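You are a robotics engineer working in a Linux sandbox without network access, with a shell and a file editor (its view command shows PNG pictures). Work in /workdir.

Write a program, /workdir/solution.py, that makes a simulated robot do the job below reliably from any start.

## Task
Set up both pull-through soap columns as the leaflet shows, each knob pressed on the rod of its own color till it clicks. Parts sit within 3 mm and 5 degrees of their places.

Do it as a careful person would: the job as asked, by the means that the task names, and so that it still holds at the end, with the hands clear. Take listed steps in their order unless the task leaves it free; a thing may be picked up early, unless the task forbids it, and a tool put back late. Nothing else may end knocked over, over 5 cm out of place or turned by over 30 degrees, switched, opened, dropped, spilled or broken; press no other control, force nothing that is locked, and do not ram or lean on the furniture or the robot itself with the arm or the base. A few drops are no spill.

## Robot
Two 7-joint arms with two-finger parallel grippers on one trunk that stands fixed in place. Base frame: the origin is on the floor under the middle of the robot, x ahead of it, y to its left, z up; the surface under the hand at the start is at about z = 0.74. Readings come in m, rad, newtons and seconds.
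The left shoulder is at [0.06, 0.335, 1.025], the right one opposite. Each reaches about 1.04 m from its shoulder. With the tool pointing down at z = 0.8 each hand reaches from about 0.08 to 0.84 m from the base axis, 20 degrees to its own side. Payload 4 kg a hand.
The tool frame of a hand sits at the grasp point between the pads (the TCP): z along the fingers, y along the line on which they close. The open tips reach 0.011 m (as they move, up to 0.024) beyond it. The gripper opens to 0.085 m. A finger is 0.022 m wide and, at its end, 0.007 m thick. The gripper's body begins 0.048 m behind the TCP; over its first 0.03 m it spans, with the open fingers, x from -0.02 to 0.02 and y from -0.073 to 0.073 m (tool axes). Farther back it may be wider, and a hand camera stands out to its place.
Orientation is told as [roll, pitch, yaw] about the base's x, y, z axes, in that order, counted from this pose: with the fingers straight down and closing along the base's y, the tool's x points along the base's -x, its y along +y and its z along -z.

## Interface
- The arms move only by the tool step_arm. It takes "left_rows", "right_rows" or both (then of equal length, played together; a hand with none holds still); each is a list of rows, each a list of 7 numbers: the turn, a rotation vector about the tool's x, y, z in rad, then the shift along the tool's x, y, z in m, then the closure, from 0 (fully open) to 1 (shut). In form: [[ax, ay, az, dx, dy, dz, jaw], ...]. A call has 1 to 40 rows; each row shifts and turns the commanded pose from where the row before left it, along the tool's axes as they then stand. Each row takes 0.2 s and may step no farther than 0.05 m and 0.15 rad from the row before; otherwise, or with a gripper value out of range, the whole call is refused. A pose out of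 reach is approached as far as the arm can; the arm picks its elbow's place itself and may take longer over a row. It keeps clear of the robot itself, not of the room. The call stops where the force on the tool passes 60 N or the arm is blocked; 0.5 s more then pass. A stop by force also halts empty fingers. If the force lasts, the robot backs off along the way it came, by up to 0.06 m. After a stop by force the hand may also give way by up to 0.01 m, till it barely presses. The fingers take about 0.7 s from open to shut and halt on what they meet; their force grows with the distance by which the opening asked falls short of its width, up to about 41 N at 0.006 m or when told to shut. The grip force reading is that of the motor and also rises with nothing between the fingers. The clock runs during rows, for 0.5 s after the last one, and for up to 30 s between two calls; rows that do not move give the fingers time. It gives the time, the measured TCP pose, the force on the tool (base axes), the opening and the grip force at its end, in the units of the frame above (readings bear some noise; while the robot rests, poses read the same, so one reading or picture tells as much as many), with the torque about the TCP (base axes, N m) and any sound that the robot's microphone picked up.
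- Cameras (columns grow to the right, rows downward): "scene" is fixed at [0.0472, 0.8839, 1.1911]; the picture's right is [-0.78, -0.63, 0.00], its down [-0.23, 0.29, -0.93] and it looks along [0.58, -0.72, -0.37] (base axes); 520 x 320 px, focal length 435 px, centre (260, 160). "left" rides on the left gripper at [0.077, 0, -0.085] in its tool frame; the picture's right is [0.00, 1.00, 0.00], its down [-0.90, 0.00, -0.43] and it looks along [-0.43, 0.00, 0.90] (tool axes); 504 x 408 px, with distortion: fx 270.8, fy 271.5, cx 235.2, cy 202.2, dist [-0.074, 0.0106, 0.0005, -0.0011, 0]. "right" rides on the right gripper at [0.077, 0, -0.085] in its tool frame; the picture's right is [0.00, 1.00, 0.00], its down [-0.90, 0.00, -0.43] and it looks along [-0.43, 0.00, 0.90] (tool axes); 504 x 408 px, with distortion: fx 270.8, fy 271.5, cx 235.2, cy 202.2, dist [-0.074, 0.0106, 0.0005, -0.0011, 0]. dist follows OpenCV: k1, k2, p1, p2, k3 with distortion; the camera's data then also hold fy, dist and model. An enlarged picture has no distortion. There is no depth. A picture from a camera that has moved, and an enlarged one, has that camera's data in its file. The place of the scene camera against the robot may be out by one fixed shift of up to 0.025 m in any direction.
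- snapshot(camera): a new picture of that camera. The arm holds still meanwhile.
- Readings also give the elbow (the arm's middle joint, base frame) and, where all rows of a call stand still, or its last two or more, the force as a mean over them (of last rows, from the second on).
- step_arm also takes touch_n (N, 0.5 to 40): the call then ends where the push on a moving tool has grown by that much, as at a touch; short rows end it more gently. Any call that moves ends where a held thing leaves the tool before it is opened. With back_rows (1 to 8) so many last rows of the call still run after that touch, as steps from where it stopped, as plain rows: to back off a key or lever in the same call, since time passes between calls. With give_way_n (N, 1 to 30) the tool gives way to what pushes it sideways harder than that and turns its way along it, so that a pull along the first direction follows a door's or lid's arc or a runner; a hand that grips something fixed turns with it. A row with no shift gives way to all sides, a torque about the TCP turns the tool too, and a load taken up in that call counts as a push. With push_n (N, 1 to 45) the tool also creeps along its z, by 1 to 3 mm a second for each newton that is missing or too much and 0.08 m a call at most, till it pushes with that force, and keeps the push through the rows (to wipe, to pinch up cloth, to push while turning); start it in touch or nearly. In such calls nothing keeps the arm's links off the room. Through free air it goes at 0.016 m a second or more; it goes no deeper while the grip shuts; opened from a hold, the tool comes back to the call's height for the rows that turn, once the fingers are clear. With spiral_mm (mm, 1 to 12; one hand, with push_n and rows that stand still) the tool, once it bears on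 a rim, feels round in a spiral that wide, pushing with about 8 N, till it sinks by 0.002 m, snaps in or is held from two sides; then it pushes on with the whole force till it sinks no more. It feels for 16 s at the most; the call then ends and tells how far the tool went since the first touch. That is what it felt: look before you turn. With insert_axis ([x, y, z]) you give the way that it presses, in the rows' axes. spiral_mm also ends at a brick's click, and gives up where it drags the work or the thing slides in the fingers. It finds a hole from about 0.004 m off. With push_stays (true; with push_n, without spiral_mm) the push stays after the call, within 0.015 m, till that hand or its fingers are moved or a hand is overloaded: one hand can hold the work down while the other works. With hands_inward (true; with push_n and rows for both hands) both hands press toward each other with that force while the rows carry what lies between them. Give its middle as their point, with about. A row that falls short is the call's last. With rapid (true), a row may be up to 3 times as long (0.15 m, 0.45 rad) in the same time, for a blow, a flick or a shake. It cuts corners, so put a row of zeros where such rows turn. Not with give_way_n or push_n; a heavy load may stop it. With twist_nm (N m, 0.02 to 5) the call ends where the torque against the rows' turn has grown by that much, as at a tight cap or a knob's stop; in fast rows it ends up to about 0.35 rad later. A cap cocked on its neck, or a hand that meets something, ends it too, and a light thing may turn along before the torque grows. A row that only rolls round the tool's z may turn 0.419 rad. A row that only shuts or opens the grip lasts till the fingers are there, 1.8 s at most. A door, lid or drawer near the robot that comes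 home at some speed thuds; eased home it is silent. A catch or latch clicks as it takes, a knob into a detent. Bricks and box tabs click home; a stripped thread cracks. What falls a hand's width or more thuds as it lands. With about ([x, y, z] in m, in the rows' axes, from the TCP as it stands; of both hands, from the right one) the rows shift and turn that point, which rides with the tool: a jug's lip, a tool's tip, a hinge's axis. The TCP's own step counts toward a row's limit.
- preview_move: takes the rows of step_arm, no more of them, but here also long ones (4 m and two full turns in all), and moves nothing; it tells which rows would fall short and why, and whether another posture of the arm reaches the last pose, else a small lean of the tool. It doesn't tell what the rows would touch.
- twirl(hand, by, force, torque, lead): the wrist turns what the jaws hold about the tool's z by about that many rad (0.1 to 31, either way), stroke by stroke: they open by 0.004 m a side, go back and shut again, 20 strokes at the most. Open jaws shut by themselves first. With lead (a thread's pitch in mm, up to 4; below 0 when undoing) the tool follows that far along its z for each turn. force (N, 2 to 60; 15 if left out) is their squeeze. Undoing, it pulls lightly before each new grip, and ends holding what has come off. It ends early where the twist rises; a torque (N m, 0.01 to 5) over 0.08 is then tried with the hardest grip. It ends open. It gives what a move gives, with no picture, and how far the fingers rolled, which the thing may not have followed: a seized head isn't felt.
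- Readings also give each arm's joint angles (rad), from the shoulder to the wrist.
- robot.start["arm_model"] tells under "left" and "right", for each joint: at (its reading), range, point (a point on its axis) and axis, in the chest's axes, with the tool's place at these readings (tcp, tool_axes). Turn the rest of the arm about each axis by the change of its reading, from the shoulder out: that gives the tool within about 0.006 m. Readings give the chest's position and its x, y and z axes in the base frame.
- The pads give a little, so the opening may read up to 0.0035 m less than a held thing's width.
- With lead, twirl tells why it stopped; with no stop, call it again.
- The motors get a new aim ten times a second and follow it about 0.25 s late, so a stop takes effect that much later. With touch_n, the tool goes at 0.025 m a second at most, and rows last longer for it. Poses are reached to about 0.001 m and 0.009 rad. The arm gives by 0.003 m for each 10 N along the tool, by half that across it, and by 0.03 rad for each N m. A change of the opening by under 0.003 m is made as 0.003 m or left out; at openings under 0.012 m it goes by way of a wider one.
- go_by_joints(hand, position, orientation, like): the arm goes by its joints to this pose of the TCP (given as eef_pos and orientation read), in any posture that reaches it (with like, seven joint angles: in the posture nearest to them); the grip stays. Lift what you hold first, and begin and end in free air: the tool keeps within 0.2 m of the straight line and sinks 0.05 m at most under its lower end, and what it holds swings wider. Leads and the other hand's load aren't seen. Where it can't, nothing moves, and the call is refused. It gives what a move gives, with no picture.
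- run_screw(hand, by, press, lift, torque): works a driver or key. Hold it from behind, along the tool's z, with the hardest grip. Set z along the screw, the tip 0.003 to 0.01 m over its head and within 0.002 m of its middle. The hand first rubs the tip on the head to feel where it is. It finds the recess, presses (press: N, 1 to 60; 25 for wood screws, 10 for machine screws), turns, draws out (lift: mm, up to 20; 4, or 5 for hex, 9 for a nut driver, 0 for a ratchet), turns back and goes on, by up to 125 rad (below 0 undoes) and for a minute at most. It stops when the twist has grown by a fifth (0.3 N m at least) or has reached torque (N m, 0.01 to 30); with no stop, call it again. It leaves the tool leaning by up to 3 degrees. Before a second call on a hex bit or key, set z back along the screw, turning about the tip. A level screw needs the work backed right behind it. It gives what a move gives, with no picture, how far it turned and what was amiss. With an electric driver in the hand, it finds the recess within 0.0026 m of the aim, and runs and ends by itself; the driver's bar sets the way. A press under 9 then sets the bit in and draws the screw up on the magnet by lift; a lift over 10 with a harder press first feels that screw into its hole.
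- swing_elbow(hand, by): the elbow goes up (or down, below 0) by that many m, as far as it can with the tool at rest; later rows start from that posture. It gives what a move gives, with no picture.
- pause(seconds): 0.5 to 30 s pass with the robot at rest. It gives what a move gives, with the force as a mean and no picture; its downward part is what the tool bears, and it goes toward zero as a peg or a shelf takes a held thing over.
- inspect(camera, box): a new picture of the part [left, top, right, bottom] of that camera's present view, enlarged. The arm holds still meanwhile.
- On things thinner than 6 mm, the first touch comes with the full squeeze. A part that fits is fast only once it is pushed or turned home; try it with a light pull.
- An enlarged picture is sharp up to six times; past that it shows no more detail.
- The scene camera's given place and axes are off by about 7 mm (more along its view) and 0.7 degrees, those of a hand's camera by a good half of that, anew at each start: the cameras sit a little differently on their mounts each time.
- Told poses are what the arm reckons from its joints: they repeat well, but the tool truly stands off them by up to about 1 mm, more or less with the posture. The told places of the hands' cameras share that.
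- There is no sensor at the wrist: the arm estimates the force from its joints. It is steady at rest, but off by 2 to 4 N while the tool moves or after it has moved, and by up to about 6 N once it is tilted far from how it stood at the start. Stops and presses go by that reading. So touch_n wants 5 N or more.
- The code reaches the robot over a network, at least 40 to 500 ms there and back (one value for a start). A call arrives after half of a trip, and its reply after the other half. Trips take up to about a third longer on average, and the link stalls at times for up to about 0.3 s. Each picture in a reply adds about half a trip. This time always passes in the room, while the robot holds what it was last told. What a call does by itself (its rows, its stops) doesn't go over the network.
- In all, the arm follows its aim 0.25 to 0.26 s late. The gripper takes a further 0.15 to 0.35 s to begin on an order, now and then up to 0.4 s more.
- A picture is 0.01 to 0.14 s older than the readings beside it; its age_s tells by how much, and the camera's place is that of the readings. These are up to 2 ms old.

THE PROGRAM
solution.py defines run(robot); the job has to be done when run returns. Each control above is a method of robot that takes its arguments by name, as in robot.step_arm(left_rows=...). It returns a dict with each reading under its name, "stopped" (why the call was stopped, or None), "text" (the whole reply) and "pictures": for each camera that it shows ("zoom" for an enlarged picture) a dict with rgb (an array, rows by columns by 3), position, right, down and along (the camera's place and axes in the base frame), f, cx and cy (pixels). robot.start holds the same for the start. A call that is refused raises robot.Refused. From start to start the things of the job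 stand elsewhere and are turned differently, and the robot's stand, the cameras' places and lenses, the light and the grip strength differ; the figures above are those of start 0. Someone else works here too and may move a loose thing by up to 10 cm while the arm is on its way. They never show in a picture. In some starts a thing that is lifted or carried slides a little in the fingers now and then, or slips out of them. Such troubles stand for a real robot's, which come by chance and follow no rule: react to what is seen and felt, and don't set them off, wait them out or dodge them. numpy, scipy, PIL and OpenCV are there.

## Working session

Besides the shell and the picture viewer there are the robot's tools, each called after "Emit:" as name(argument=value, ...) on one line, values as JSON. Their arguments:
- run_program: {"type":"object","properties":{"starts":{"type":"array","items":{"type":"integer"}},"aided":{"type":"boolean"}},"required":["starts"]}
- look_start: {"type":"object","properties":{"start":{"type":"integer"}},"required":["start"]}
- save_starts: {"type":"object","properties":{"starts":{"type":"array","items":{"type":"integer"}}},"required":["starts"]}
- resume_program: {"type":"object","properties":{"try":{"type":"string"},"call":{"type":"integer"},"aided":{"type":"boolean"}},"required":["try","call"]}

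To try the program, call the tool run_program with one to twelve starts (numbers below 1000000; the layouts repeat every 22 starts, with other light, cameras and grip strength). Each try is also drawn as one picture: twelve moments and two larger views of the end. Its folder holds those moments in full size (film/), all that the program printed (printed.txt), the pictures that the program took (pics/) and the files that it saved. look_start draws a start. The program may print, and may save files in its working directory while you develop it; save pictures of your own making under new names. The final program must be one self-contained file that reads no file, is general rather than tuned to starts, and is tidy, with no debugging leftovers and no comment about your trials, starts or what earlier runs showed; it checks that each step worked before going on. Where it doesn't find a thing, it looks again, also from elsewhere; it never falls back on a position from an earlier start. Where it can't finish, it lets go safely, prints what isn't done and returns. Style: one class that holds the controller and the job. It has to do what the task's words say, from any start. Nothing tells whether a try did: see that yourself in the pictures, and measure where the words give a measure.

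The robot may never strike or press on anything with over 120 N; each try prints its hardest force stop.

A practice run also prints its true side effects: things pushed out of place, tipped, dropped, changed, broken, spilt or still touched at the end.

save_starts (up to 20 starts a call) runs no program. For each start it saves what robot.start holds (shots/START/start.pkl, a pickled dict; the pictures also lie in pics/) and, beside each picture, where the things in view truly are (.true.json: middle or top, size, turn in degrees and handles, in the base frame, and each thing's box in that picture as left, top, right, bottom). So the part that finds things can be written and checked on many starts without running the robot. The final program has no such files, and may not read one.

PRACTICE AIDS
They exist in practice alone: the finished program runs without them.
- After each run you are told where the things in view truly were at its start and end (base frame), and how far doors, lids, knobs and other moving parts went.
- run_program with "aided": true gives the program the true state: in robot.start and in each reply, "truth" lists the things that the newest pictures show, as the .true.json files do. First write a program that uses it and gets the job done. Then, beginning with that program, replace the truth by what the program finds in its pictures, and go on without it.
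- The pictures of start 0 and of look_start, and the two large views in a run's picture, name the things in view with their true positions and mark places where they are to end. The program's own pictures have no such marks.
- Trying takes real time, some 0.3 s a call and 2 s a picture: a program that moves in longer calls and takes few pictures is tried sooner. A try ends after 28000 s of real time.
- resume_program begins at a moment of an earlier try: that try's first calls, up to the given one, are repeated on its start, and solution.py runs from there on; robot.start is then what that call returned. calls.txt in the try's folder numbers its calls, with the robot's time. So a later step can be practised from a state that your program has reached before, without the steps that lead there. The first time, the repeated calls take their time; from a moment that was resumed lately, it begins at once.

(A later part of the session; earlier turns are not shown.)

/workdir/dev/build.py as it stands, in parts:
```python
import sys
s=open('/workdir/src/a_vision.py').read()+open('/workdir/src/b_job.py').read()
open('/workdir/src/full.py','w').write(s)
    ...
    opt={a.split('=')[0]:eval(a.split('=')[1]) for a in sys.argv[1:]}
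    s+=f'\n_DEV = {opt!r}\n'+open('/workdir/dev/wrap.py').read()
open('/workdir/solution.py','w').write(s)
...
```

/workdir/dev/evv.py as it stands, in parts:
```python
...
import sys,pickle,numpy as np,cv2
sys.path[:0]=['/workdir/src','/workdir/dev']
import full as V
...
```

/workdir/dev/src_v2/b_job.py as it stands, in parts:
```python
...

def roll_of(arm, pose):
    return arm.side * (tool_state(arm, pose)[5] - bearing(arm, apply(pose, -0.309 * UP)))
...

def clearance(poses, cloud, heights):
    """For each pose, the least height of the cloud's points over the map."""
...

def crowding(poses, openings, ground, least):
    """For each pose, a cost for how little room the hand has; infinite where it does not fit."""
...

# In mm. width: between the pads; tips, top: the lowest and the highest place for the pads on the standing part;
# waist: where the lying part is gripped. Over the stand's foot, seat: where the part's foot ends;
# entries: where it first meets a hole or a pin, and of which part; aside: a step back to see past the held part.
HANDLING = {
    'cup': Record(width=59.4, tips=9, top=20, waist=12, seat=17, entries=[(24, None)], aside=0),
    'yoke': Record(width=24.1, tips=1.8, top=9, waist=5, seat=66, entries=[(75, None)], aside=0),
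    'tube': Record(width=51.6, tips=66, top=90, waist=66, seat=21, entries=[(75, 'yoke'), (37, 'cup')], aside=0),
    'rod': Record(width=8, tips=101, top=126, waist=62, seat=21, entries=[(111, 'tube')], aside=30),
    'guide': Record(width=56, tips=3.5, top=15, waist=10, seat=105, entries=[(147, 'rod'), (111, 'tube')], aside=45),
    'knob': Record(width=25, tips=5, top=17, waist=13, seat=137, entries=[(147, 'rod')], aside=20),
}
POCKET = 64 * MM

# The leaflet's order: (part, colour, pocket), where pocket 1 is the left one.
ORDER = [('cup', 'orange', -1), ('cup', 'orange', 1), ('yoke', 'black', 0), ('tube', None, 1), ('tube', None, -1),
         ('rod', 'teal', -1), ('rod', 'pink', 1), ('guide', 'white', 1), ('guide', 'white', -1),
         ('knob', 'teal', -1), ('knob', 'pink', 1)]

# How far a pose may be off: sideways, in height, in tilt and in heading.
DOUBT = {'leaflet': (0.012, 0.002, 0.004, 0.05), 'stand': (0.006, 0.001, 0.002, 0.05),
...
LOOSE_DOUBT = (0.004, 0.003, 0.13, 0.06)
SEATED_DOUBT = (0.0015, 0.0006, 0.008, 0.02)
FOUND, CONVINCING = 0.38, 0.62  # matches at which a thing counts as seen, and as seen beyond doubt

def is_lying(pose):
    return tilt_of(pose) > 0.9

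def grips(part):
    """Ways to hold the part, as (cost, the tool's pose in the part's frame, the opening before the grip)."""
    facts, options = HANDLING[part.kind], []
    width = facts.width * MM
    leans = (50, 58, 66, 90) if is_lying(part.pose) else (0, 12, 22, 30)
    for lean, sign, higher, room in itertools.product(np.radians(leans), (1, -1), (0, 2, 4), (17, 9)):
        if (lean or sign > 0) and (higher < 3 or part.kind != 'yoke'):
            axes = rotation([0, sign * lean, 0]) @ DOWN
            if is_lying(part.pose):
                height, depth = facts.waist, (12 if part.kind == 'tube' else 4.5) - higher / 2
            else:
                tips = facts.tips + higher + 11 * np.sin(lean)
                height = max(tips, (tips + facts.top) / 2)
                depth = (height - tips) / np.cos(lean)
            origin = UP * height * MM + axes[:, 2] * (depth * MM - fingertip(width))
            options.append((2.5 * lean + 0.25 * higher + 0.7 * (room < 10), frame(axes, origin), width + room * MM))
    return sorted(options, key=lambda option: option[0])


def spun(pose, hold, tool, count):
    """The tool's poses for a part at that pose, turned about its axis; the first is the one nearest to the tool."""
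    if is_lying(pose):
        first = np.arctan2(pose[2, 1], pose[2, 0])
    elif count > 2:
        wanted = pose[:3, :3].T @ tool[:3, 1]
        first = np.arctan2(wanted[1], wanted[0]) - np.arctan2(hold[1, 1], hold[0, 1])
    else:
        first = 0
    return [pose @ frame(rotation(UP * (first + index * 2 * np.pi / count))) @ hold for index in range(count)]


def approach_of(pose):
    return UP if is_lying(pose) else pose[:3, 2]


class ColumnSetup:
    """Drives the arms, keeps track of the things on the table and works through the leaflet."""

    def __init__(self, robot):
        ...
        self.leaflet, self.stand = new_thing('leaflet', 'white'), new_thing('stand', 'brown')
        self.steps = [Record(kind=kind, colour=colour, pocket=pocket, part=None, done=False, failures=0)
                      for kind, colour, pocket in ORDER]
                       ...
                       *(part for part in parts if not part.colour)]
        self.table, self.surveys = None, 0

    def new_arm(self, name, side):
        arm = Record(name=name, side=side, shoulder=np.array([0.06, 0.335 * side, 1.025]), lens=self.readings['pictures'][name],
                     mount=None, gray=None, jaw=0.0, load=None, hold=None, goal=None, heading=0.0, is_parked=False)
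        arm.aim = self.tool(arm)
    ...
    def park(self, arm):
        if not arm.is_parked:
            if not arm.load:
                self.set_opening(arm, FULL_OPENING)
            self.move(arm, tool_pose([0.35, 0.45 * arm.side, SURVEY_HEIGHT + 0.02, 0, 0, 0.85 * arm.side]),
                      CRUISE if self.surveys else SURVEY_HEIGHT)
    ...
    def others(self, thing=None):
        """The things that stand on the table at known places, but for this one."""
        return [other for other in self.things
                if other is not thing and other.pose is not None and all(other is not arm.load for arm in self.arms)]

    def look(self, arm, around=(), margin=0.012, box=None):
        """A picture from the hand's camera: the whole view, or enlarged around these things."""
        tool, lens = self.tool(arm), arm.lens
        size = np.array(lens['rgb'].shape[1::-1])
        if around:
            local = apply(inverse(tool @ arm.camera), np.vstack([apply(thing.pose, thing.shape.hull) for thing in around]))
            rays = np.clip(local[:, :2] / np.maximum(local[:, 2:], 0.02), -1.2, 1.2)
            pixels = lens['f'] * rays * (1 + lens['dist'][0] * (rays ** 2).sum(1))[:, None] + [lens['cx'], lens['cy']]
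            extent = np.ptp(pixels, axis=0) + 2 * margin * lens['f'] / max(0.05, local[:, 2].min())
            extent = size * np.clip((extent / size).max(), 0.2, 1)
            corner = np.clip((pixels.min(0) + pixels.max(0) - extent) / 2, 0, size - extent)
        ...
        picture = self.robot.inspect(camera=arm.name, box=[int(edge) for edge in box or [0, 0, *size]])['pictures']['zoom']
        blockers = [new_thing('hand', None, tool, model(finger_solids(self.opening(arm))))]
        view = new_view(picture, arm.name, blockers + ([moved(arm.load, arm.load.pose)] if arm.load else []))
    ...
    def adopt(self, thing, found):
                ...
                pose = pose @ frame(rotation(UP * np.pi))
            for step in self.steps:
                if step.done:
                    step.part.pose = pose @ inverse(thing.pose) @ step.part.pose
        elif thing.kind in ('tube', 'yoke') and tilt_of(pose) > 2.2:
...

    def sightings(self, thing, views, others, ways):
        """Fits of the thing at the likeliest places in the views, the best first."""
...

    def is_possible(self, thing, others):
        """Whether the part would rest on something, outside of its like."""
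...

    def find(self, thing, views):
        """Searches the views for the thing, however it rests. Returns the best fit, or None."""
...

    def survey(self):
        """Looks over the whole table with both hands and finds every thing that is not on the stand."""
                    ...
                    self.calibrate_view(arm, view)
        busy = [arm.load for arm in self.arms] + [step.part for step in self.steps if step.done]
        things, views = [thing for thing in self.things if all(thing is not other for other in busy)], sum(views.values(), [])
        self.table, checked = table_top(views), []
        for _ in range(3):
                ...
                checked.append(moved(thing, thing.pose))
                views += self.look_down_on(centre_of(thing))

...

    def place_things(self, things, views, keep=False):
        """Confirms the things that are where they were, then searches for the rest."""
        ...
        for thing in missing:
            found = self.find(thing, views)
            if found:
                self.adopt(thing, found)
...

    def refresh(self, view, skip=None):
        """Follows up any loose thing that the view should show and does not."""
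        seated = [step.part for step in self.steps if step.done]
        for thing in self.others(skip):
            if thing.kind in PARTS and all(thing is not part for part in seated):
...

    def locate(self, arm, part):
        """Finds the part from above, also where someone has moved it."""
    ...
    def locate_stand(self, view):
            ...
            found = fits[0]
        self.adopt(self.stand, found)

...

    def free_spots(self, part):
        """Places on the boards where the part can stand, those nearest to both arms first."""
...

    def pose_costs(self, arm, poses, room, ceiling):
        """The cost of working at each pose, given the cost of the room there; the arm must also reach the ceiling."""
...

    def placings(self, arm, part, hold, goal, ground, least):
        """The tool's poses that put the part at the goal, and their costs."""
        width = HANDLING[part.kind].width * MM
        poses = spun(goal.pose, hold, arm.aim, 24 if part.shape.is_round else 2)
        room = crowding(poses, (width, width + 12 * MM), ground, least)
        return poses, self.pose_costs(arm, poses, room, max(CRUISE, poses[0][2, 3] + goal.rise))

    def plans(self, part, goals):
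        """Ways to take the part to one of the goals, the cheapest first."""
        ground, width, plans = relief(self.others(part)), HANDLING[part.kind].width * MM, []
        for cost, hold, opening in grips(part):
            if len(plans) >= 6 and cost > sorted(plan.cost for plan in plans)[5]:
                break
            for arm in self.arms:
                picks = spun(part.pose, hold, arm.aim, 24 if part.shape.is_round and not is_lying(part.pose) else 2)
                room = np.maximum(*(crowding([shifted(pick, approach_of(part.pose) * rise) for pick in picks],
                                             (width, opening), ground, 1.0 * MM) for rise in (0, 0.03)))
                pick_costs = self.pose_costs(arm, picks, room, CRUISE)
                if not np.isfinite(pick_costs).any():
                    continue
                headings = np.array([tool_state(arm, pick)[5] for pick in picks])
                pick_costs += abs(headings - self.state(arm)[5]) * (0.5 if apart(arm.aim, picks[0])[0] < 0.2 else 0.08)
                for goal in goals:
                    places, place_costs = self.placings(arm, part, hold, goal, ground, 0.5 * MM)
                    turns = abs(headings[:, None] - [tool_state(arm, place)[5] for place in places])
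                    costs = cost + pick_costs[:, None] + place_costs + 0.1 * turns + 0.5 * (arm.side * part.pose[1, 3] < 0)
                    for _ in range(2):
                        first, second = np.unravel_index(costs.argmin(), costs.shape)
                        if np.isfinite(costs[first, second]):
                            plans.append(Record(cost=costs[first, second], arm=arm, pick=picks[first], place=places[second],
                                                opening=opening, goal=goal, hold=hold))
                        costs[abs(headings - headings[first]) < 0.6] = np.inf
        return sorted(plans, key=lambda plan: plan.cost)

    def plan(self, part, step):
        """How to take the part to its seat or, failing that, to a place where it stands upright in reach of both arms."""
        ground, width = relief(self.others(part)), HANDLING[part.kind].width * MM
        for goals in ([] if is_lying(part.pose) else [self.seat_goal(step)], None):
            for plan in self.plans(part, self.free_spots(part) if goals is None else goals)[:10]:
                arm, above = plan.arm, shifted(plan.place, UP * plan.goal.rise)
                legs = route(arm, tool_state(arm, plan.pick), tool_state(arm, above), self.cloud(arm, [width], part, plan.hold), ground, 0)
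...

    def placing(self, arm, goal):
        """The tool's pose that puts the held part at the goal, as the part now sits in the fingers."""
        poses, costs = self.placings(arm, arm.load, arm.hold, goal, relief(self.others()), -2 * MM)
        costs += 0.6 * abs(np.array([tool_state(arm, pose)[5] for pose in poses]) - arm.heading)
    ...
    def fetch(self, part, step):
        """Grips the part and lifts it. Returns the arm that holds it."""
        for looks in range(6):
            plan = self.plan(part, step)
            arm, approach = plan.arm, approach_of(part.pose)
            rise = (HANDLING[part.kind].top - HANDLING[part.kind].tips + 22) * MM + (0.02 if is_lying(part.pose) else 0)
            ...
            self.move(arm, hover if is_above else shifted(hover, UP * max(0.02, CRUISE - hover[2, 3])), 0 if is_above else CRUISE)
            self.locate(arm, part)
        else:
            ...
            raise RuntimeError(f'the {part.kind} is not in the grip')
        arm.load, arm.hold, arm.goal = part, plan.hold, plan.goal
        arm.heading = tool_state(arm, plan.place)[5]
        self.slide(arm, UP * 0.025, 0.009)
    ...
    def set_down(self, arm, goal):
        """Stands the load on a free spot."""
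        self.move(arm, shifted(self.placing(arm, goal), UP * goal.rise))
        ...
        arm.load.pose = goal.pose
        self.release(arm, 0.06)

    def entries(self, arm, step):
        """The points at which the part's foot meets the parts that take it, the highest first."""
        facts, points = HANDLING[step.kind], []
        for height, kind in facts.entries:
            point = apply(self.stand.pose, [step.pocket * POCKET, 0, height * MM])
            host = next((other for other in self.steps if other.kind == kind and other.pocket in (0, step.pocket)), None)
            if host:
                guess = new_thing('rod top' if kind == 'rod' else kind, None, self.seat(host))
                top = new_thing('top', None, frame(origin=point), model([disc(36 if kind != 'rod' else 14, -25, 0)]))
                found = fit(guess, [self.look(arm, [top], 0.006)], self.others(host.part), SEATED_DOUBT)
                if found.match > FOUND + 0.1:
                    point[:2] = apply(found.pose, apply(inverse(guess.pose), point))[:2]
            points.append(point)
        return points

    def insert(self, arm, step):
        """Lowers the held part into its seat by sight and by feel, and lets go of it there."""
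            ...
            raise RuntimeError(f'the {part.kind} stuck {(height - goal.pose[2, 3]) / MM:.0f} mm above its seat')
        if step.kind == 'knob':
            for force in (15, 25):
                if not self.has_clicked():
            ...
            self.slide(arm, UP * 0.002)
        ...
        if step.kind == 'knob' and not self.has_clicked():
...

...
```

```bash
cd /workdir && python - <<'EOF'
p='src/b_job.py'; s=open(p).read()
def rep(a,b):
    global s
    assert s.count(a)==1,(s.count(a),a)
    s=s.replace(a,b)
def between(a,b,new):
    global s
    i=s.index(a); j=s.index(b,i); s=s[:i]+new+s[j:]
between('def clearance(','def crowding(','''def look_up(plan, points):
    cells = np.clip(np.rint(to_cells(points)).astype(int), 0, np.array(PLAN_SIZE) - 1)
    return plan[cells[..., 0], cells[..., 1]]


def spread(poses, cloud):
    poses = np.asarray(poses)
    return cloud @ poses[:, :3, :3].transpose(0, 2, 1) + poses[:, None, :3, 3]


def clearance(poses, cloud, heights):
    """For each pose, the least height of the cloud's points over the map."""
    points = spread(poses, cloud)
    return (points[..., 2] - look_up(heights, points)).min(1)


''')
rep('''def roll_of(arm, pose):''','''def stance(arm, point, heading):
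    """A pose with the TCP at the point, leaning outward no more than the reach asks for."""
    for lean in (0, 0.15, 0.3, 0.45):
        pose = tool_pose([*point, *(rotation(UP * bearing(arm, point)) @ [0, -lean, 0])[:2], heading])
        if strain(arm, pose) < 0.8:
            break
    return pose


def roll_of(arm, pose):''')
between('# In mm. width:','POCKET =','''# In mm. width: between the pads; tips, top: the lowest and the highest place for the pads on the standing part;
# waists: how far from its end the pads begin on the fallen part; axis: the height of the lying part's axis.
# Over the stand's foot, seat: where the part's foot ends; entries: where it first meets a hole or a pin, and of
# which part. aside: a step back to see past the held part.
HANDLING = {
    'cup': Record(width=59.4, tips=10, top=20, waists=[2.5], axis=29.7, seat=17, entries=[(24, None)], aside=0),
    'yoke': Record(width=24.1, tips=1.8, top=9, waists=[], axis=0, seat=66, entries=[(75, None)], aside=0),
    'tube': Record(width=51.6, tips=66, top=90, waists=[50, 34, 66], axis=25.8, seat=21,
                   entries=[(75, 'yoke'), (37, None)], aside=0),
    'rod': Record(width=8, tips=101, top=126, waists=[50, 32, 68], axis=13, seat=21, entries=[(111, 'tube')], aside=30),
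    'guide': Record(width=56, tips=3.5, top=15, waists=[2.5], axis=28, seat=105,
                    entries=[(147, 'rod'), (111, 'tube')], aside=45),
    'knob': Record(width=25, tips=5, top=17, waists=[2.5], axis=12.5, seat=137, entries=[(147, 'rod')], aside=20),
}
# The angles between the hand and the part's axis, in degrees, for each way in which a part may rest.
LEANS = {'upright': (0, 12, 22, 30), 'lying': (50, 58, 66, 90), 'inverted': (130, 140, 148)}
WAYS = {'yoke': ['upright'], 'tube': ['upright', 'lying'], 'rod': ['upright', 'lying']}
ATTEMPTS = 12
''')
rep('''SEATED_DOUBT =''','''FALLEN_DOUBT = (0.007, 0.014, 0.25, 0.1)
SEATED_DOUBT =''')
between('def is_lying(','class ColumnSetup','''def grips(part):
    """Ways to hold the part, the best first; hold is the tool's pose in the part's frame."""
    facts, way, options = HANDLING[part.kind], way_of(part.pose), []
    for lean, sign, more, room in itertools.product(np.radians(LEANS[way]), (1, -1), (0, 2, 4), (17, 9)):
        axes, corner = rotation([0, sign * lean, 0]) @ DOWN, 11 * np.sin(lean)
        across = max(-7, 2.5 + 11 * abs(np.cos(lean)) - facts.axis)
        if way == 'upright':
            height = facts.tips + more + corner
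            tips = [(min(0, height - facts.top) / 2 * np.tan(lean), height)] * int((lean > 0 or sign > 0) and facts.tips + more < facts.top - 4)
        elif way == 'lying':
            tips = [(min(across + 2.5 * more, facts.width / 8 - 3.5), waist + corner) for waist in facts.waists]
        else:
            tips = [(across, part.shape.hull[:, 2].max() / MM - waist - more - corner) for waist in facts.waists]
        for index, (x, z) in enumerate(tips):
            hold = frame(axes, np.array([sign * x, 0, z]) * MM - axes[:, 2] * fingertip(facts.width * MM))
            cost = (2.5 * lean if way == 'upright' else 0.4 * index) + 0.25 * more + 0.7 * (room < 10)
            options.append(Record(cost=cost, hold=hold, opening=(facts.width + room) * MM, family=(lean, sign, index)))
    return sorted(options, key=lambda option: option.cost)


def spun(shape, pose, hold, tool):
    """The tool's poses for the shape at that pose, turned about its axis; the first is the one nearest to the tool."""
    if way_of(pose) == 'lying':
        first, count = np.arctan2(pose[2, 1], pose[2, 0]), 2
    elif shape.is_round:
        wanted = pose[:3, :3].T @ tool[:3, 1]
        first, count = np.arctan2(wanted[1], wanted[0]) - np.arctan2(hold[1, 1], hold[0, 1]), 24
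    else:
        first, count = 0, 2
    return [pose @ frame(rotation(UP * (first + index * 2 * np.pi / count))) @ hold for index in range(count)]


def approach_of(pose):
    return pose[:3, 2] if way_of(pose) == 'upright' else UP


''')
rep('''part=None, done=False, failures=0)''','''part=None, done=False, clicked=False)''')
rep('''        self.table, self.surveys = None, 0
''','''        self.table, self.surveys, self.is_stale = None, 0, True
''')
rep('''goal=None, heading=0.0, is_parked=False)''','''goal=None, heading=0.0, mishaps=0, is_parked=False)''')
rep('''            if not arm.load:
                self.set_opening(arm, FULL_OPENING)
            self.move(arm, tool_pose([0.35''','''            self.set_opening(arm, FULL_OPENING)
            self.move(arm, tool_pose([0.35''')
between('''        return [other for other in self.things
''','    def look(','''        return [other for other in self.things
                if other.pose is not None and not among(other, [thing, *(arm.load for arm in self.arms)])]

    def seated(self):
        return [step.part for step in self.steps if step.done]

    def loose_parts(self):
        return [thing for thing in self.things if thing.kind in PARTS and not among(thing, self.seated())]

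    def nearer_arm(self, point):
        return self.arms[int(point[1] < 0)]

''')
between('''            for step in self.steps:
                if step.done:
                    step.part.pose = pose''','    def is_possible','''            for part in self.seated():
                part.pose = pose @ inverse(thing.pose) @ part.pose
        elif thing.kind in ('tube', 'yoke'):
            outward = unit((centre_of(found) - self.nearer_arm(centre_of(found)).shoulder) * [1, 1, 0])
            if pose[:3, 2] @ (UP - 0.5 * outward) < -0.05:
                pose = pose @ frame(rotation([np.pi, 0, 0]), 2 * thing.shape.centre)
        thing.pose, thing.match = pose, found.match

    def sightings(self, thing, views, others, way):
        """Fits of the thing, resting on the table in that way, at the likeliest places in the views."""
        views = [unexplained(view, [self.table, *others]) for view in views]
        wide = views if thing.kind == 'tube' else [view for view in views if view.f < 300] or views
        poses = candidates(thing, way, wide, lies_over(self.table, plan_points(TABLE)),
                           TABLE + 4 * MM * (thing.kind in PARTS), 5 if thing.kind == 'tube' else 3)
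        return self.likely_fits(thing, poses, views, others, DOUBT.get(thing.kind, LOOSE_DOUBT))

    def sightings_on_stand(self, part, views):
        """Fits of a part that may have fallen onto the stand or against it."""
        others = self.others(part)
        views = [unexplained(view, [self.table, *(other for other in others if not among(other, [self.stand, *self.seated()]))])
                 for view in views if view.f > 300]
        region = (abs(apply(inverse(self.stand.pose), plan_points(TABLE))[..., :2]) < [0.17, 0.1]).all(2)
        poses = [pose for way in WAYS.get(part.kind, LEANS) for rise in (12, 36, 70, 112)
                 for pose in candidates(part, way, views, region, TABLE + rise * MM, 2)]
        seats = [self.seat(step) for step in self.steps if step.kind == part.kind and not step.done]
        return (self.likely_fits(part, poses, views, others, FALLEN_DOUBT)
                + self.likely_fits(part, seats, views, others, LOOSE_DOUBT))

    def likely_fits(self, thing, poses, views, others, doubt):
        guesses = [moved(thing, pose) for pose in poses]
        fits = [fit(guess, clearest(guess, views, others, 3), others, doubt) for guess in guesses]
        return [found for found in fits if found.match > FOUND and self.is_possible(found, others)]

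''')
between('    def find(','    def survey(','''    def find(self, thing, views, is_thorough=False):
        """Searches the views for the thing, however it rests. Returns the best fit, or None."""
        others, fits = self.others(thing), []
        for way in WAYS.get(thing.kind, LEANS) if thing.kind in PARTS else ['upright']:
            fits += self.sightings(thing, views, others, way)
            if fits and likeliest(fits).match > (0.5 if thing.kind == 'tube' else CONVINCING):
                return likeliest(fits)
        if is_thorough and thing.kind in PARTS and self.stand.pose is not None:
            fits += self.sightings_on_stand(thing, views)
        return likeliest(fits)

''')
rep('''            if not arm.load:
                self.set_opening(arm, FULL_OPENING)
            views[arm.name] = []''','''            self.set_opening(arm, FULL_OPENING)
            views[arm.name] = []''')
rep('''        busy = [arm.load for arm in self.arms] + [step.part for step in self.steps if step.done]
        things, views = [thing for thing in self.things if all(thing is not other for other in busy)], sum(views.values(), [])
''','''        things, views = [thing for thing in self.things if not among(thing, self.seated())], sum(views.values(), [])
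''')
between('''                views += self.look_down_on(centre_of(thing))''','    def place_things','''                spot = new_thing('spot', None, frame(origin=centre_of(thing)), model([disc(45, -20, 45)]))
                views.append(self.look(self.reach_over(centre_of(thing)), [spot, thing]))
        self.is_stale = self.surveys < 3 and any(part.pose is None for part in self.loose_parts())

    def reach_over(self, point):
        """Brings the nearer hand straight over the point, and returns its arm."""
        arm = self.nearer_arm(point)
        self.take_turn(arm)
        self.move(arm, stance(arm, [*point[:2], CRUISE + 0.02], bearing(arm, point) + 0.6 * arm.side))
        return arm

''')
rep("found = self.find(thing, views)\n","found = self.find(thing, views, self.surveys > 1)\n")
between('    def refresh(','    def locate(','''    def refresh(self, view, skip):
        """Follows up any loose part that the view should show and does not."""
        for part in self.loose_parts():
            if among(part, self.others(skip)):
                others = self.others(part)
                seen = trace(part, view, others)
                match = fit(part, [view], others, LOOSE_DOUBT).match if seen and seen.share > 0.5 else 1
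                found = self.find(part, [view]) if match < FOUND else None
                if found and found.match > FOUND + 0.1 and gap(found, part) < 0.14:
                    self.adopt(part, found)
                elif match < FOUND / 2:
                    self.is_stale = True

    def measure(self, part, views):
        """The best fit of a loose part near its known place."""
        others = self.others(part)
        best = fit(part, views, others, LOOSE_DOUBT)
        if best.match < CONVINCING + 0.1 or part.kind == 'knob':
            best = likeliest([best] + [fit(guess, views, others, LOOSE_DOUBT) for guess in other_attitudes(part)])
        rest = settled(best, [other for other in others if other.kind == 'board'])
        if gap(rest, best) < 0.01:
            rest = fit(rest, views, others, (0.002, 0.001, 0.004 + 0.1 * min(0.3, np.sin(tilt_of(rest.pose))), 0.03))
            if rest.match > best.match - 0.08:
                return rest
        return best

''')
between('''            seated = [step.part for step in self.steps if step.done]
            loose = [other''','''        self.adopt(self.stand, found)''','''            found = likeliest(self.sightings(self.stand, [view], [other for other in others if not among(other, self.seated())], 'upright'))
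        if not found:
            raise RuntimeError('the stand is no longer where it was')
''')
between('    def free_spots(','    def pose_costs(','''    def free_spots(self, part, way):
        """Flat, free places where the part can rest in that way, near it and within reach of both arms."""
        heights, cloud, goals = relief(self.others(part)).tight, surface(part.shape.solids, 0.012), []
        is_flat = (heights == cv2.dilate(heights, None)) & (heights < TABLE + 7 * MM) & lies_over(self.table, plan_points(TABLE))
        room = cv2.distanceTransform(is_flat.astype(np.uint8), cv2.DIST_L2, 5) * CELL
        points = lattice(np.arange(0.3, 0.67, 0.02), np.arange(-0.44, 0.45, 0.02), [0])
        points[:, 2] = look_up(heights, points)
        turns = [0] if part.shape.is_round and way == 'upright' else [0, 1, -1]
        for turn in turns:
            poses = [resting(part.shape, rotation(UP * (bearing(self.nearer_arm(point), point) + np.pi + 1.4 * turn))
                             @ rotation([0, resting_tilt(part.kind, way), 0]), point) for point in points]
            margins = look_up(room, spread(poses, cloud)).min(1)
            costs = (np.linalg.norm(points[:, :2] - [0.45, 0], axis=1) + 0.5 * np.linalg.norm((points - part.pose[:3, 3])[:, :2], axis=1)
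                     + 0.3 * abs(turn) + 0.3 * ramp(margins, 0.035, 0.01) + np.where(margins > 0.01, 0, np.inf))
            for _ in range(6):
                best = costs.argmin()
                if np.isfinite(costs[best]):
                    goals.append(Record(pose=poses[best], rise=0.02, step=None, cost=costs[best]))
                costs[np.linalg.norm(points - points[best], axis=1) < 0.1] = np.inf
        return goals

    def seat_goal(self, step):
        facts = HANDLING[step.kind]
        return Record(pose=self.seat(step), rise=(facts.entries[0][0] - facts.seat + 16) * MM, step=step, cost=0)

    def goals(self, part, step):
        """Where the part may go next, in order of preference: to its seat, onto its foot, or onto its side."""
        way = way_of(part.pose)
        if way == 'upright':
            yield [self.seat_goal(step)]
        if way != 'inverted':
            yield self.free_spots(part, 'upright')
        if way != 'upright':
            yield self.free_spots(part, 'lying')

''')
between('    def placings(','    def placing(','''    def placings(self, arm, part, hold, goal, ground, least):
        """The tool's poses that put the part at the goal, and their costs."""
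        width = HANDLING[part.kind].width * MM
        poses = spun(part.shape, goal.pose, hold, arm.aim)
        room = crowding(poses, (width, width + 12 * MM), ground, least)
        return poses, goal.cost + self.pose_costs(arm, poses, room, max(CRUISE, poses[0][2, 3] + goal.rise))

    def plans(self, part, goals):
        """Ways to take the part to one of the goals, the cheapest first."""
        ground, width, plans, served = relief(self.others(part)), HANDLING[part.kind].width * MM, [], set()
        for grip, arm in itertools.product(grips(part), self.arms):
            if (grip.family, arm.name) in served or sum(plan.cost < grip.cost + 1 for plan in plans) >= 6:
                continue
            picks = spun(part.shape, part.pose, grip.hold, arm.aim)
            room = np.maximum(*(crowding([shifted(pick, approach_of(part.pose) * rise) for pick in picks],
                                         (width, grip.opening), ground, 1.0 * MM) for rise in (0, 0.03)))
            pick_costs = self.pose_costs(arm, picks, room, CRUISE) + grip.cost + 0.5 * (arm.side * part.pose[1, 3] < 0)
            if not np.isfinite(pick_costs).any():
                continue
            served.add((grip.family, arm.name))
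            states = np.array([tool_state(arm, pick) for pick in picks])
            pick_costs += abs(states - self.state(arm))[:, 3:].sum(1) * (0.5 if apart(arm.aim, picks[0])[0] < 0.22 else 0.08)
            options = []
            for goal in goals:
                places, place_costs = self.placings(arm, part, grip.hold, goal, ground, 0.5 * MM)
                options += [(place, cost, goal) for place, cost in zip(places, place_costs) if np.isfinite(cost)]
            if not options:
                continue
            turns = abs(states[:, 5:] - [tool_state(arm, place)[5] for place, _, _ in options])
            costs = pick_costs[:, None] + [cost for _, cost, _ in options] + 0.1 * turns
            for _ in range(2):
                first, second = np.unravel_index(costs.argmin(), costs.shape)
                if np.isfinite(costs[first, second]):
                    plans.append(Record(cost=costs[first, second], arm=arm, pick=picks[first], place=options[second][0],
                                        goal=options[second][2], opening=grip.opening, hold=grip.hold))
                costs[abs(states[:, 5] - states[first, 5]) < 0.6] = np.inf
        return sorted(plans, key=lambda plan: plan.cost)

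    def plan(self, part, step):
        """The best way to take the part toward its seat that the robot can follow."""
        ground, width = relief(self.others(part)), HANDLING[part.kind].width * MM
        for goals in self.goals(part, step):
            for plan in self.plans(part, goals)[:12]:
                arm, above = plan.arm, shifted(plan.place, UP * plan.goal.rise)
                legs = route(arm, tool_state(arm, plan.pick), tool_state(arm, above), self.cloud(arm, [width], part, plan.hold), ground, 0)
                if legs:
                    self.take_turn(arm)
                    way = [shifted(plan.pick, UP * 0.06), plan.pick, tool_pose(legs[1][0]), tool_pose(legs[1][-1]), plan.place]
                    if self.can_follow(arm, way):
                        return plan
        raise RuntimeError(f'no hand can take the {part.kind} from where it is')

''')
rep("relief(self.others()), -2 * MM)","relief(self.others()), (-2 if goal.step else -12) * MM)")
between('''            arm, approach = plan.arm, approach_of(part.pose)''','''            self.locate(arm, part)''','''            arm, approach, facts = plan.arm, approach_of(part.pose), HANDLING[part.kind]
            rise = (22 + (facts.top - facts.tips if way_of(part.pose) == 'upright' else facts.width / 2 + 12)) * MM
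            hover = shifted(plan.pick, approach * rise)
            distance, angle = apart(self.tool(arm), hover)
            self.set_opening(arm, plan.opening)
            if looks > 1 and distance < 0.008 and angle < 0.15:
                break
            if looks and np.linalg.norm((self.tool(arm) - hover)[:2, 3]) < 0.06:
                self.move(arm, hover, 0)
            else:
                high = shifted(hover, UP * max(0.02, CRUISE - hover[2, 3]))
                self.move(arm, high if way_of(part.pose) == 'upright' else stance(arm, high[:3, 3], tool_state(arm, high)[5]))
''')
rep("for looks in range(6):","for looks in range(7):")
rep('''        arm.load, arm.hold, arm.goal = part, plan.hold, plan.goal
''','''        arm.load, arm.hold, arm.goal, arm.mishaps = part, plan.hold, plan.goal, 0
''')
rep('''"""Stands the load on a free spot."""''','''"""Puts the load down on a free spot."""''')
rep('''        self.release(arm, 0.06)

''','''        self.release(arm, 0.06)

    def put_aside(self, arm):
        """Puts the load down where that is easiest; after each mishap it tries the next spot."""
        part, ground = arm.load, relief(self.others())
        options = [(self.placings(arm, part, arm.hold, goal, ground, -12 * MM)[1].min() + (way == 'lying'), goal)
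                   for way in WAYS.get(part.kind, ('upright', 'lying')) for goal in self.free_spots(part, way)]
        goals = [goal for cost, goal in sorted(options, key=lambda option: option[0]) if np.isfinite(cost)]
        if not goals:
            raise RuntimeError(f'there is no free spot for the {part.kind}')
        self.set_down(arm, goals[max(0, arm.mishaps - 2) % len(goals)])

    def lower_and_release(self, arm):
        """Lowers the load onto whatever is below it."""
        self.drive(arm, straight(arm.aim, shifted(arm.aim, UP * (TABLE - arm.aim[2, 3])), 0.004), touch_n=6)
        self.release(arm, 0.06)

''')
between('''        if step.kind == 'knob':
            for force in (15, 25):''','    def has_clicked','''        if step.kind == 'knob':
            for force in (15, 25):
                if not self.has_clicked():
                    self.drive(arm, straight(arm.aim, shifted(tool_at(bottom, 0), -UP * force * 0.4 * MM), 0.001), touch_n=force)
            step.clicked = self.has_clicked()
            self.slide(arm, UP * 0.002)
        self.release(arm, (facts.top - facts.tips + 45) * MM + 0.025 * (step.kind == 'guide'))

''')
between('    def press(','def run(robot)','''    def press(self, arm, step):
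        """Presses the knob that sits on its rod home with the shut fingers."""
        top = apply(self.seat(step), UP * 0.022)
        touch = stance(arm, top, self.state(arm)[5])
        touch = shifted(touch, -touch[:3, 2] * fingertip(0))
        self.set_opening(arm, 0)
        self.move(arm, shifted(touch, UP * 0.04), 0)
        self.drive(arm, straight(arm.aim, shifted(touch, UP * 0.015), 0.005))
        self.heard = ''
        self.drive(arm, straight(arm.aim, shifted(touch, -UP * 0.018), 0.001), touch_n=38)
        step.clicked = self.has_clicked()
        self.slide(arm, UP * 0.045, 0.01)
        self.set_opening(arm, 0.04)
        self.drive(arm, [arm.aim])
        if not step.clicked:
            raise RuntimeError('the knob did not click')

    def is_at_seat(self, step, pose, slack=1.0):
        top = UP * HANDLING[step.kind].top * MM
        return (np.linalg.norm(apply(pose, top) - apply(self.seat(step), top)) < 4.5 * MM * slack
                and tilt_of(pose) < np.radians(5) * slack)

    def confirm(self, arm, step):
        """Looks whether the part sits in its place."""
        part = step.part
        whole = self.look(arm)
        part.pose = self.seat(step)
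        self.locate_stand(whole)
        self.refresh(whole, part)
        part.pose = self.seat(step)
        guess = moved(part, part.pose)
        guess.colour = None
        found = fit(guess, [self.look(arm, [part], 0.01)], self.others(part), (0.0015, 0.002, 0.02, 0.02))
        if found.match < FOUND or not self.is_at_seat(step, found.pose):
            raise RuntimeError(f'the {part.kind} does not sit in its place')
        part.pose, step.done = found.pose, True

    def choose_part(self, step):
        """The part for the step: of two alike, the one that is at the seat already or else the one on its side."""
        parts = [part for part in self.loose_parts() if (part.kind, part.colour) == (step.kind, step.colour)]
        if self.is_stale or self.stand.pose is None or all(part.pose is None for part in parts):
            self.survey()
        parts = [part for part in parts if part.pose is not None]
        if not parts:
            raise RuntimeError(f'the {step.kind} was not found')
        return max(parts, key=lambda part: step.pocket * part.pose[1, 3] + 10 * self.is_at_seat(step, part.pose, 3))

    def advance(self, step):
        """Takes the step's part one move further: to its seat, or to a better place to start from."""
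        arm = next((arm for arm in self.arms if arm.load), None)
        if arm and arm.mishaps > 1:
            self.put_aside(arm)
            return
        if not arm:
            part = step.part = step.part if step.clicked else self.choose_part(step)
            if step.clicked or self.is_at_seat(step, part.pose, 3 if step.kind == 'knob' else 1):
                arm = self.reach_over(self.seat(step)[:3, 3])
            else:
                arm = self.fetch(part, step)
        if arm.load and not arm.goal.step:
            self.set_down(arm, arm.goal)
            return
        if arm.load:
            self.insert(arm, step)
        if step.kind == 'knob' and not step.clicked:
            self.press(arm, step)
        self.confirm(arm, step)

    def attempt(self, action, subject):
        """Carries out the action. After a mishap the empty hands draw off upward, and the table is due for a survey."""
        try:
            action(subject)
        except (RuntimeError, self.robot.Refused) as mishap:
            print(f'Mishap: {mishap}.')
            self.is_stale = True
            for arm in self.arms:
                arm.mishaps += 1
                if not arm.load and arm.aim[2, 3] < CRUISE:
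                    self.slide(arm, UP * min(0.08, CRUISE - arm.aim[2, 3]), 0.015)

    def run(self):
        for step in self.steps:
            for _ in range(ATTEMPTS):
                if not step.done:
                    self.attempt(self.advance, step)
            if not step.done:
                break
        for arm in self.arms:
            for action in (self.put_aside, self.lower_and_release):
                if arm.load:
                    self.attempt(action, arm)
            self.attempt(self.park, arm)
        left = [' '.join(filter(None, (step.colour, step.kind))) for step in self.steps if not step.done]
        print(f'Not done: {", ".join(left)}.' if left else 'Both columns are set up.')


''')
open(p,'w').write(s)

p='dev/wrap.py'; s=open(p).read()
rep("v.index = _D.n; v.rgb = picture['rgb']; return v","v.index = _D.n; return v")
rep("_wrap('find', lambda s, r, p, v:","_wrap('find', lambda s, r, p, v, *a:")
rep("def run(robot):",'''import resource as _rs, os as _os
_pt = ColumnSetup.place_things
def _place(self, things, views, keep=False):
    if not keep and self.surveys > 1 and len(things) > 5:
        _pk.dump(dict(things=self.things, table=self.table, steps=self.steps, truth=_D.truth, views=[Record(**{**vars(v), 'edges': None, 'rgb': cv2.imencode('.png', v.rgb)[1]}) for v in views]), open(f'survey{self.surveys}.pkl', 'wb'))
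    return _pt(self, things, views, keep)
ColumnSetup.place_things = _place
_mv = ColumnSetup.move
def _move(self, arm, goal, *a):
    # forced drops for practice
    k = next((i for i, st in enumerate(self.steps) if not st.done), -1)
    if arm.load and k in _D.drops and _sys._getframe(1).f_code.co_name == 'insert':
        _D.cut = _D.drops.pop(k)
    return _mv(self, arm, goal, *a)
ColumnSetup.move = _move
_rows = as_rows
def as_rows(start, poses, jaw):
    rows = _rows(start, poses, jaw)
    if _D.cut is not None:
        at = int(_D.cut * len(rows)); _D.cut = None; rows = rows[:at + 4]
        w = HANDLING[next(a for a in _D.job.arms if a.load).load.kind].width * MM
        for r in rows[at:]: r[6] = 1 - (w + 0.012) / 0.085
        rows += [[0.] * 6 + [rows[-1][6]]] * 3; _say('FORCED DROP')
    return rows
def run(robot):
    _g = np.random.default_rng(int(abs(np.sum(robot.start['right_eef_pos'])) * 1e4) + _DEV.get('seed', 0)); _D.cut = None
    _D.drops = {int(k): _g.uniform(*_DEV.get('when', (0.25, 0.8))) for k in _g.permutation(_DEV.get('among', 11))[:_DEV.get('drops', 0)]}''')
rep('''f"END real {_tm.time()-_D.t0:.0f}"''','''f"END real {_tm.time()-_D.t0:.0f} cpu {_tm.process_time():.0f} rss {_rs.getrusage(0).ru_maxrss//1024}"''')
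open(p,'w').write(s)
EOF
python dev/build.py && cat > dev/t9.py <<'EOF'
import sys,time,pickle,resource; sys.path[:0]=['/workdir/dev','/workdir/src']
import full as V
from full import *
import evv
ev,views=evv.load('011_start8')
def view(i):
    v=views[i]; rgb=cv2.imdecode(v['rgb'],1)
    return Record(hand=v['hand'],told=v['told'],camera=v['camera'],f=v['f'],blockers=[evv.thing(b) for b in v['blockers']],gray=v['gray'],cache={},middle=v['middle'],rgb=rgb,size=np.array(rgb.shape[1::-1]),edges=edge_field(smoothed(rgb)),novel=True)
e=[e for e in ev if e['start']['kind']=='tube' and 250<e['clock']<330 and e['who']=='sightings'][0]
others=[evv.thing(o) for o in e['others']]
ids=[i for i in views if 60<=i<=84]; print(ids)
W=[view(i) for i in ids]
j=ColumnSetup.__new__(ColumnSetup); j.table=table_top(W); t=new_thing('tube',None)
for way in ('upright','lying'):
    t0=time.time(); f=j.sightings(t,W,others,way); print(way,[(centre_of(x).round(3).tolist(),round(float(x.match),2)) for x in f],time.time()-t0)
print(resource.getrusage(0).ru_maxrss//1024)
EOF
OMP_NUM_THREADS=1 python dev/t9.py
```

```text
[60, 61, 62, 80, 67, 83, 77, 64, 73, 65, 72, 68, 76, 79, 78, 74, 63, 75, 84, 81, 70, 66, 69]
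upright [([0.451, 0.444, 0.791], 0.57)] 2.3317534923553467
lying [] 3.7389302253723145
249
```

```bash
cd /workdir && cat >> dev/t9.py <<'EOF'
from mont import mont
W=[view(i) for i in ids if i>=63]
U=[unexplained(v,[j.table,*others]) for v in W]
L=table_plan(U,TABLE+.03,None)
best=np.zeros(PLAN_SIZE)
for ax in attitudes('tube','lying'):
    best=np.maximum(best,response(t.shape,resting(t.shape,ax,UP*(TABLE+.004)),TABLE+.03,L))
c=tuple(np.rint(to_cells([.408,.194])).astype(int)); print(best.max(),best[c[0]-5:c[0]+5,c[1]-5:c[1]+5].max())
for p in candidates(t,'lying',U,1,TABLE+.004,5):
    g=moved(t,p); f=fit(g,clearest(g,U,others,3),others,LOOSE_DOUBT); print(centre_of(g).round(3),centre_of(f).round(3),round(f.match,2))
ims=[np.clip(np.dstack([np.hypot(L[0],L[1])*400]*3),0,255).astype(np.uint8)[:400,200:680],np.clip(np.dstack([best*1000]*3),0,255).astype(np.uint8)[:400,200:680]]
ims+= [view(i).rgb for i in (63,64,72,75)]
mont(ims,3,'dev/m.png',1)
EOF
OMP_NUM_THREADS=1 python dev/t9.py | tail -6
```

```text
0.29832011461257935 0.1392199844121933
[ 0.636 -0.498  0.771] [ 0.632 -0.498  0.763] 0.33
[0.954 0.458 0.771] [0.95  0.454 0.762] 0.08
[0.954 0.228 0.771] [0.949 0.229 0.759] 0.03
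[0.952 0.206 0.771] [0.951 0.212 0.76 ] 0.02
[ 0.826 -0.502  0.771] [ 0.826 -0.486  0.752] 0.16
```

View /workdir/dev/m.png

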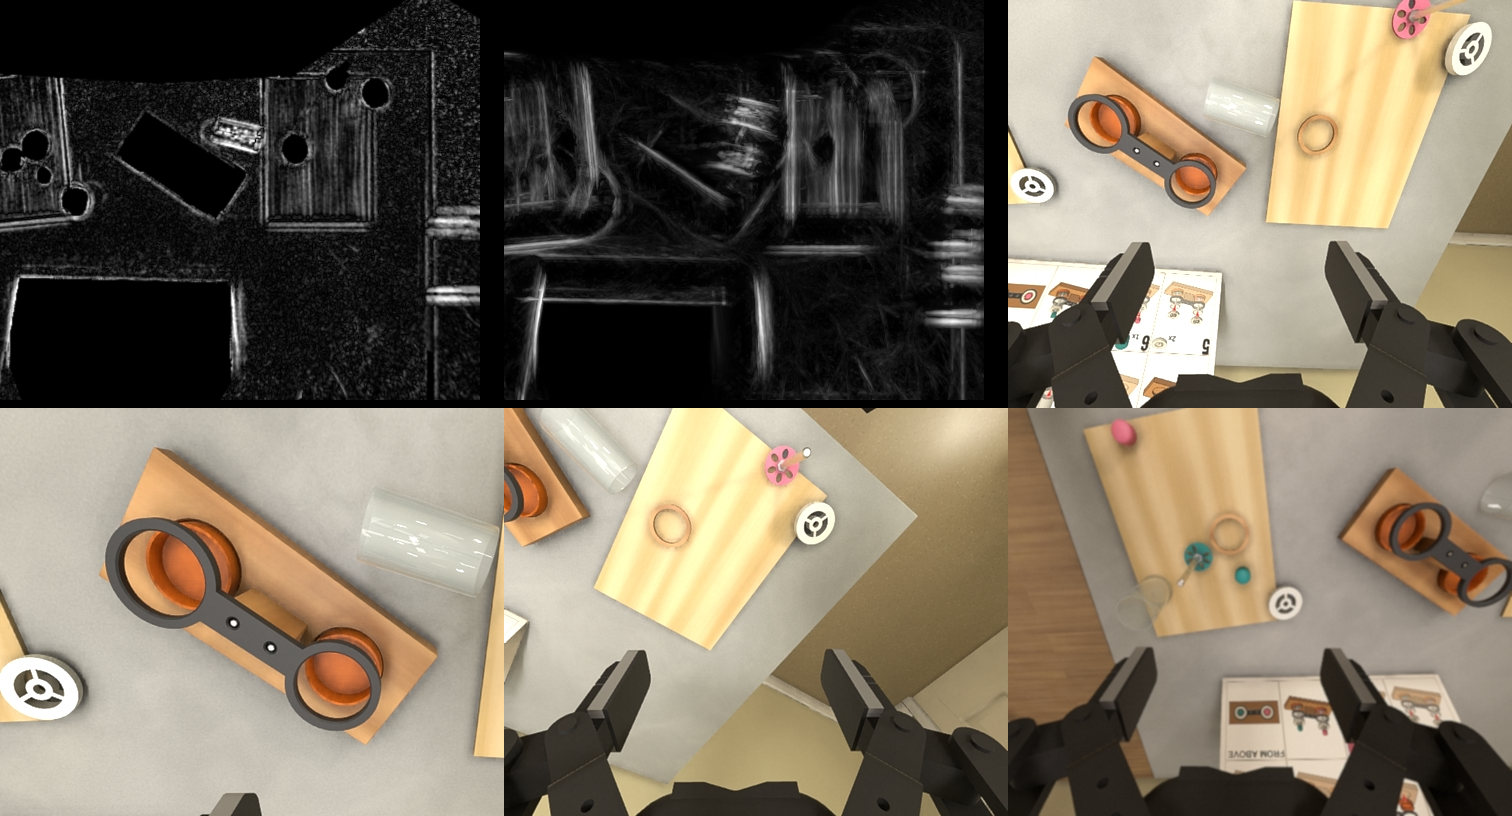

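```bash
cd /workdir && python - <<'EOF'
p='src/a_vision.py'; s=open(p).read()
def rep(a,b):
    global s
    assert s.count(a)==1,(s.count(a),a)
    s=s.replace(a,b)
rep('''(0, 25.8, 0), (0, 23.4, 0)], level=90, is_round=True),''','''(0, 25.8, 0), (0, 23.4, 0)],
                  marks=np.vstack([circle(24, z, count=20) for z in range(5, 90, 10)]), level=90, is_round=True),''')
rep('''    return cv2.split(cv2.GaussianBlur(layers / cover[..., None], (0, 0), 0.7))
''','''    cosine, sine, tone = cv2.split(cv2.GaussianBlur(layers / cover[..., None], (0, 0), 0.7))
    return cosine, sine, tone if colour else np.hypot(cosine, sine)
''')
rep('''    """The views' edge fields and their tint of that colour, laid over each other on the plane at that height."""''',
'''    """The views' edge fields and their tint of that colour, laid over each other on the plane at that height.

    Clear plastic has no colour; the strength of the edges, which its glints raise, stands in for it.
    """''')
open(p,'w').write(s)
EOF
python dev/build.py; cat >> dev/t9.py <<'EOF'
for h in (0,):
  g=moved(t,resting(t.shape,rotation(UP*np.radians(78))@rotation([0,1.57,0]),np.array([.408,.194,.74])))
  for v in clearest(g,U,others,6):
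    f=fit(g,[v],others,LOOSE_DOUBT); print(v.hand,round(v.f),centre_of(f).round(3),round(f.match,2))
  f=fit(g,clearest(g,U,others,3),others,LOOSE_DOUBT); print(centre_of(f).round(3),f.match)
EOF
OMP_NUM_THREADS=1 python dev/t9.py | tail -14
```

```text
[60, 61, 62, 80, 67, 83, 77, 64, 73, 65, 72, 68, 76, 79, 78, 74, 63, 75, 84, 81, 70, 66, 69]
upright [([0.451, 0.444, 0.791], 0.57)] 2.85764741897583
lying [([0.409, 0.195, 0.765], 0.59)] 4.635394811630249
253
0.45705556869506836 0.3974074125289917
[ 0.636 -0.488  0.771] [ 0.632 -0.482  0.763] 0.35
[ 0.666 -0.614  0.771] [ 0.664 -0.619  0.765] 0.11
[ 0.964 -0.492  0.771] [ 0.966 -0.481  0.757] 0.07
[ 0.432 -0.656  0.771] [ 0.433 -0.65   0.768] 0.24
[0.408 0.194 0.771] [0.409 0.195 0.765] 0.59
left 452 [0.409 0.195 0.764] 0.58
left 452 [0.409 0.193 0.762] 0.65
right 243 [0.411 0.195 0.768] 0.52
[0.409 0.195 0.765] 0.5888219539497981
```

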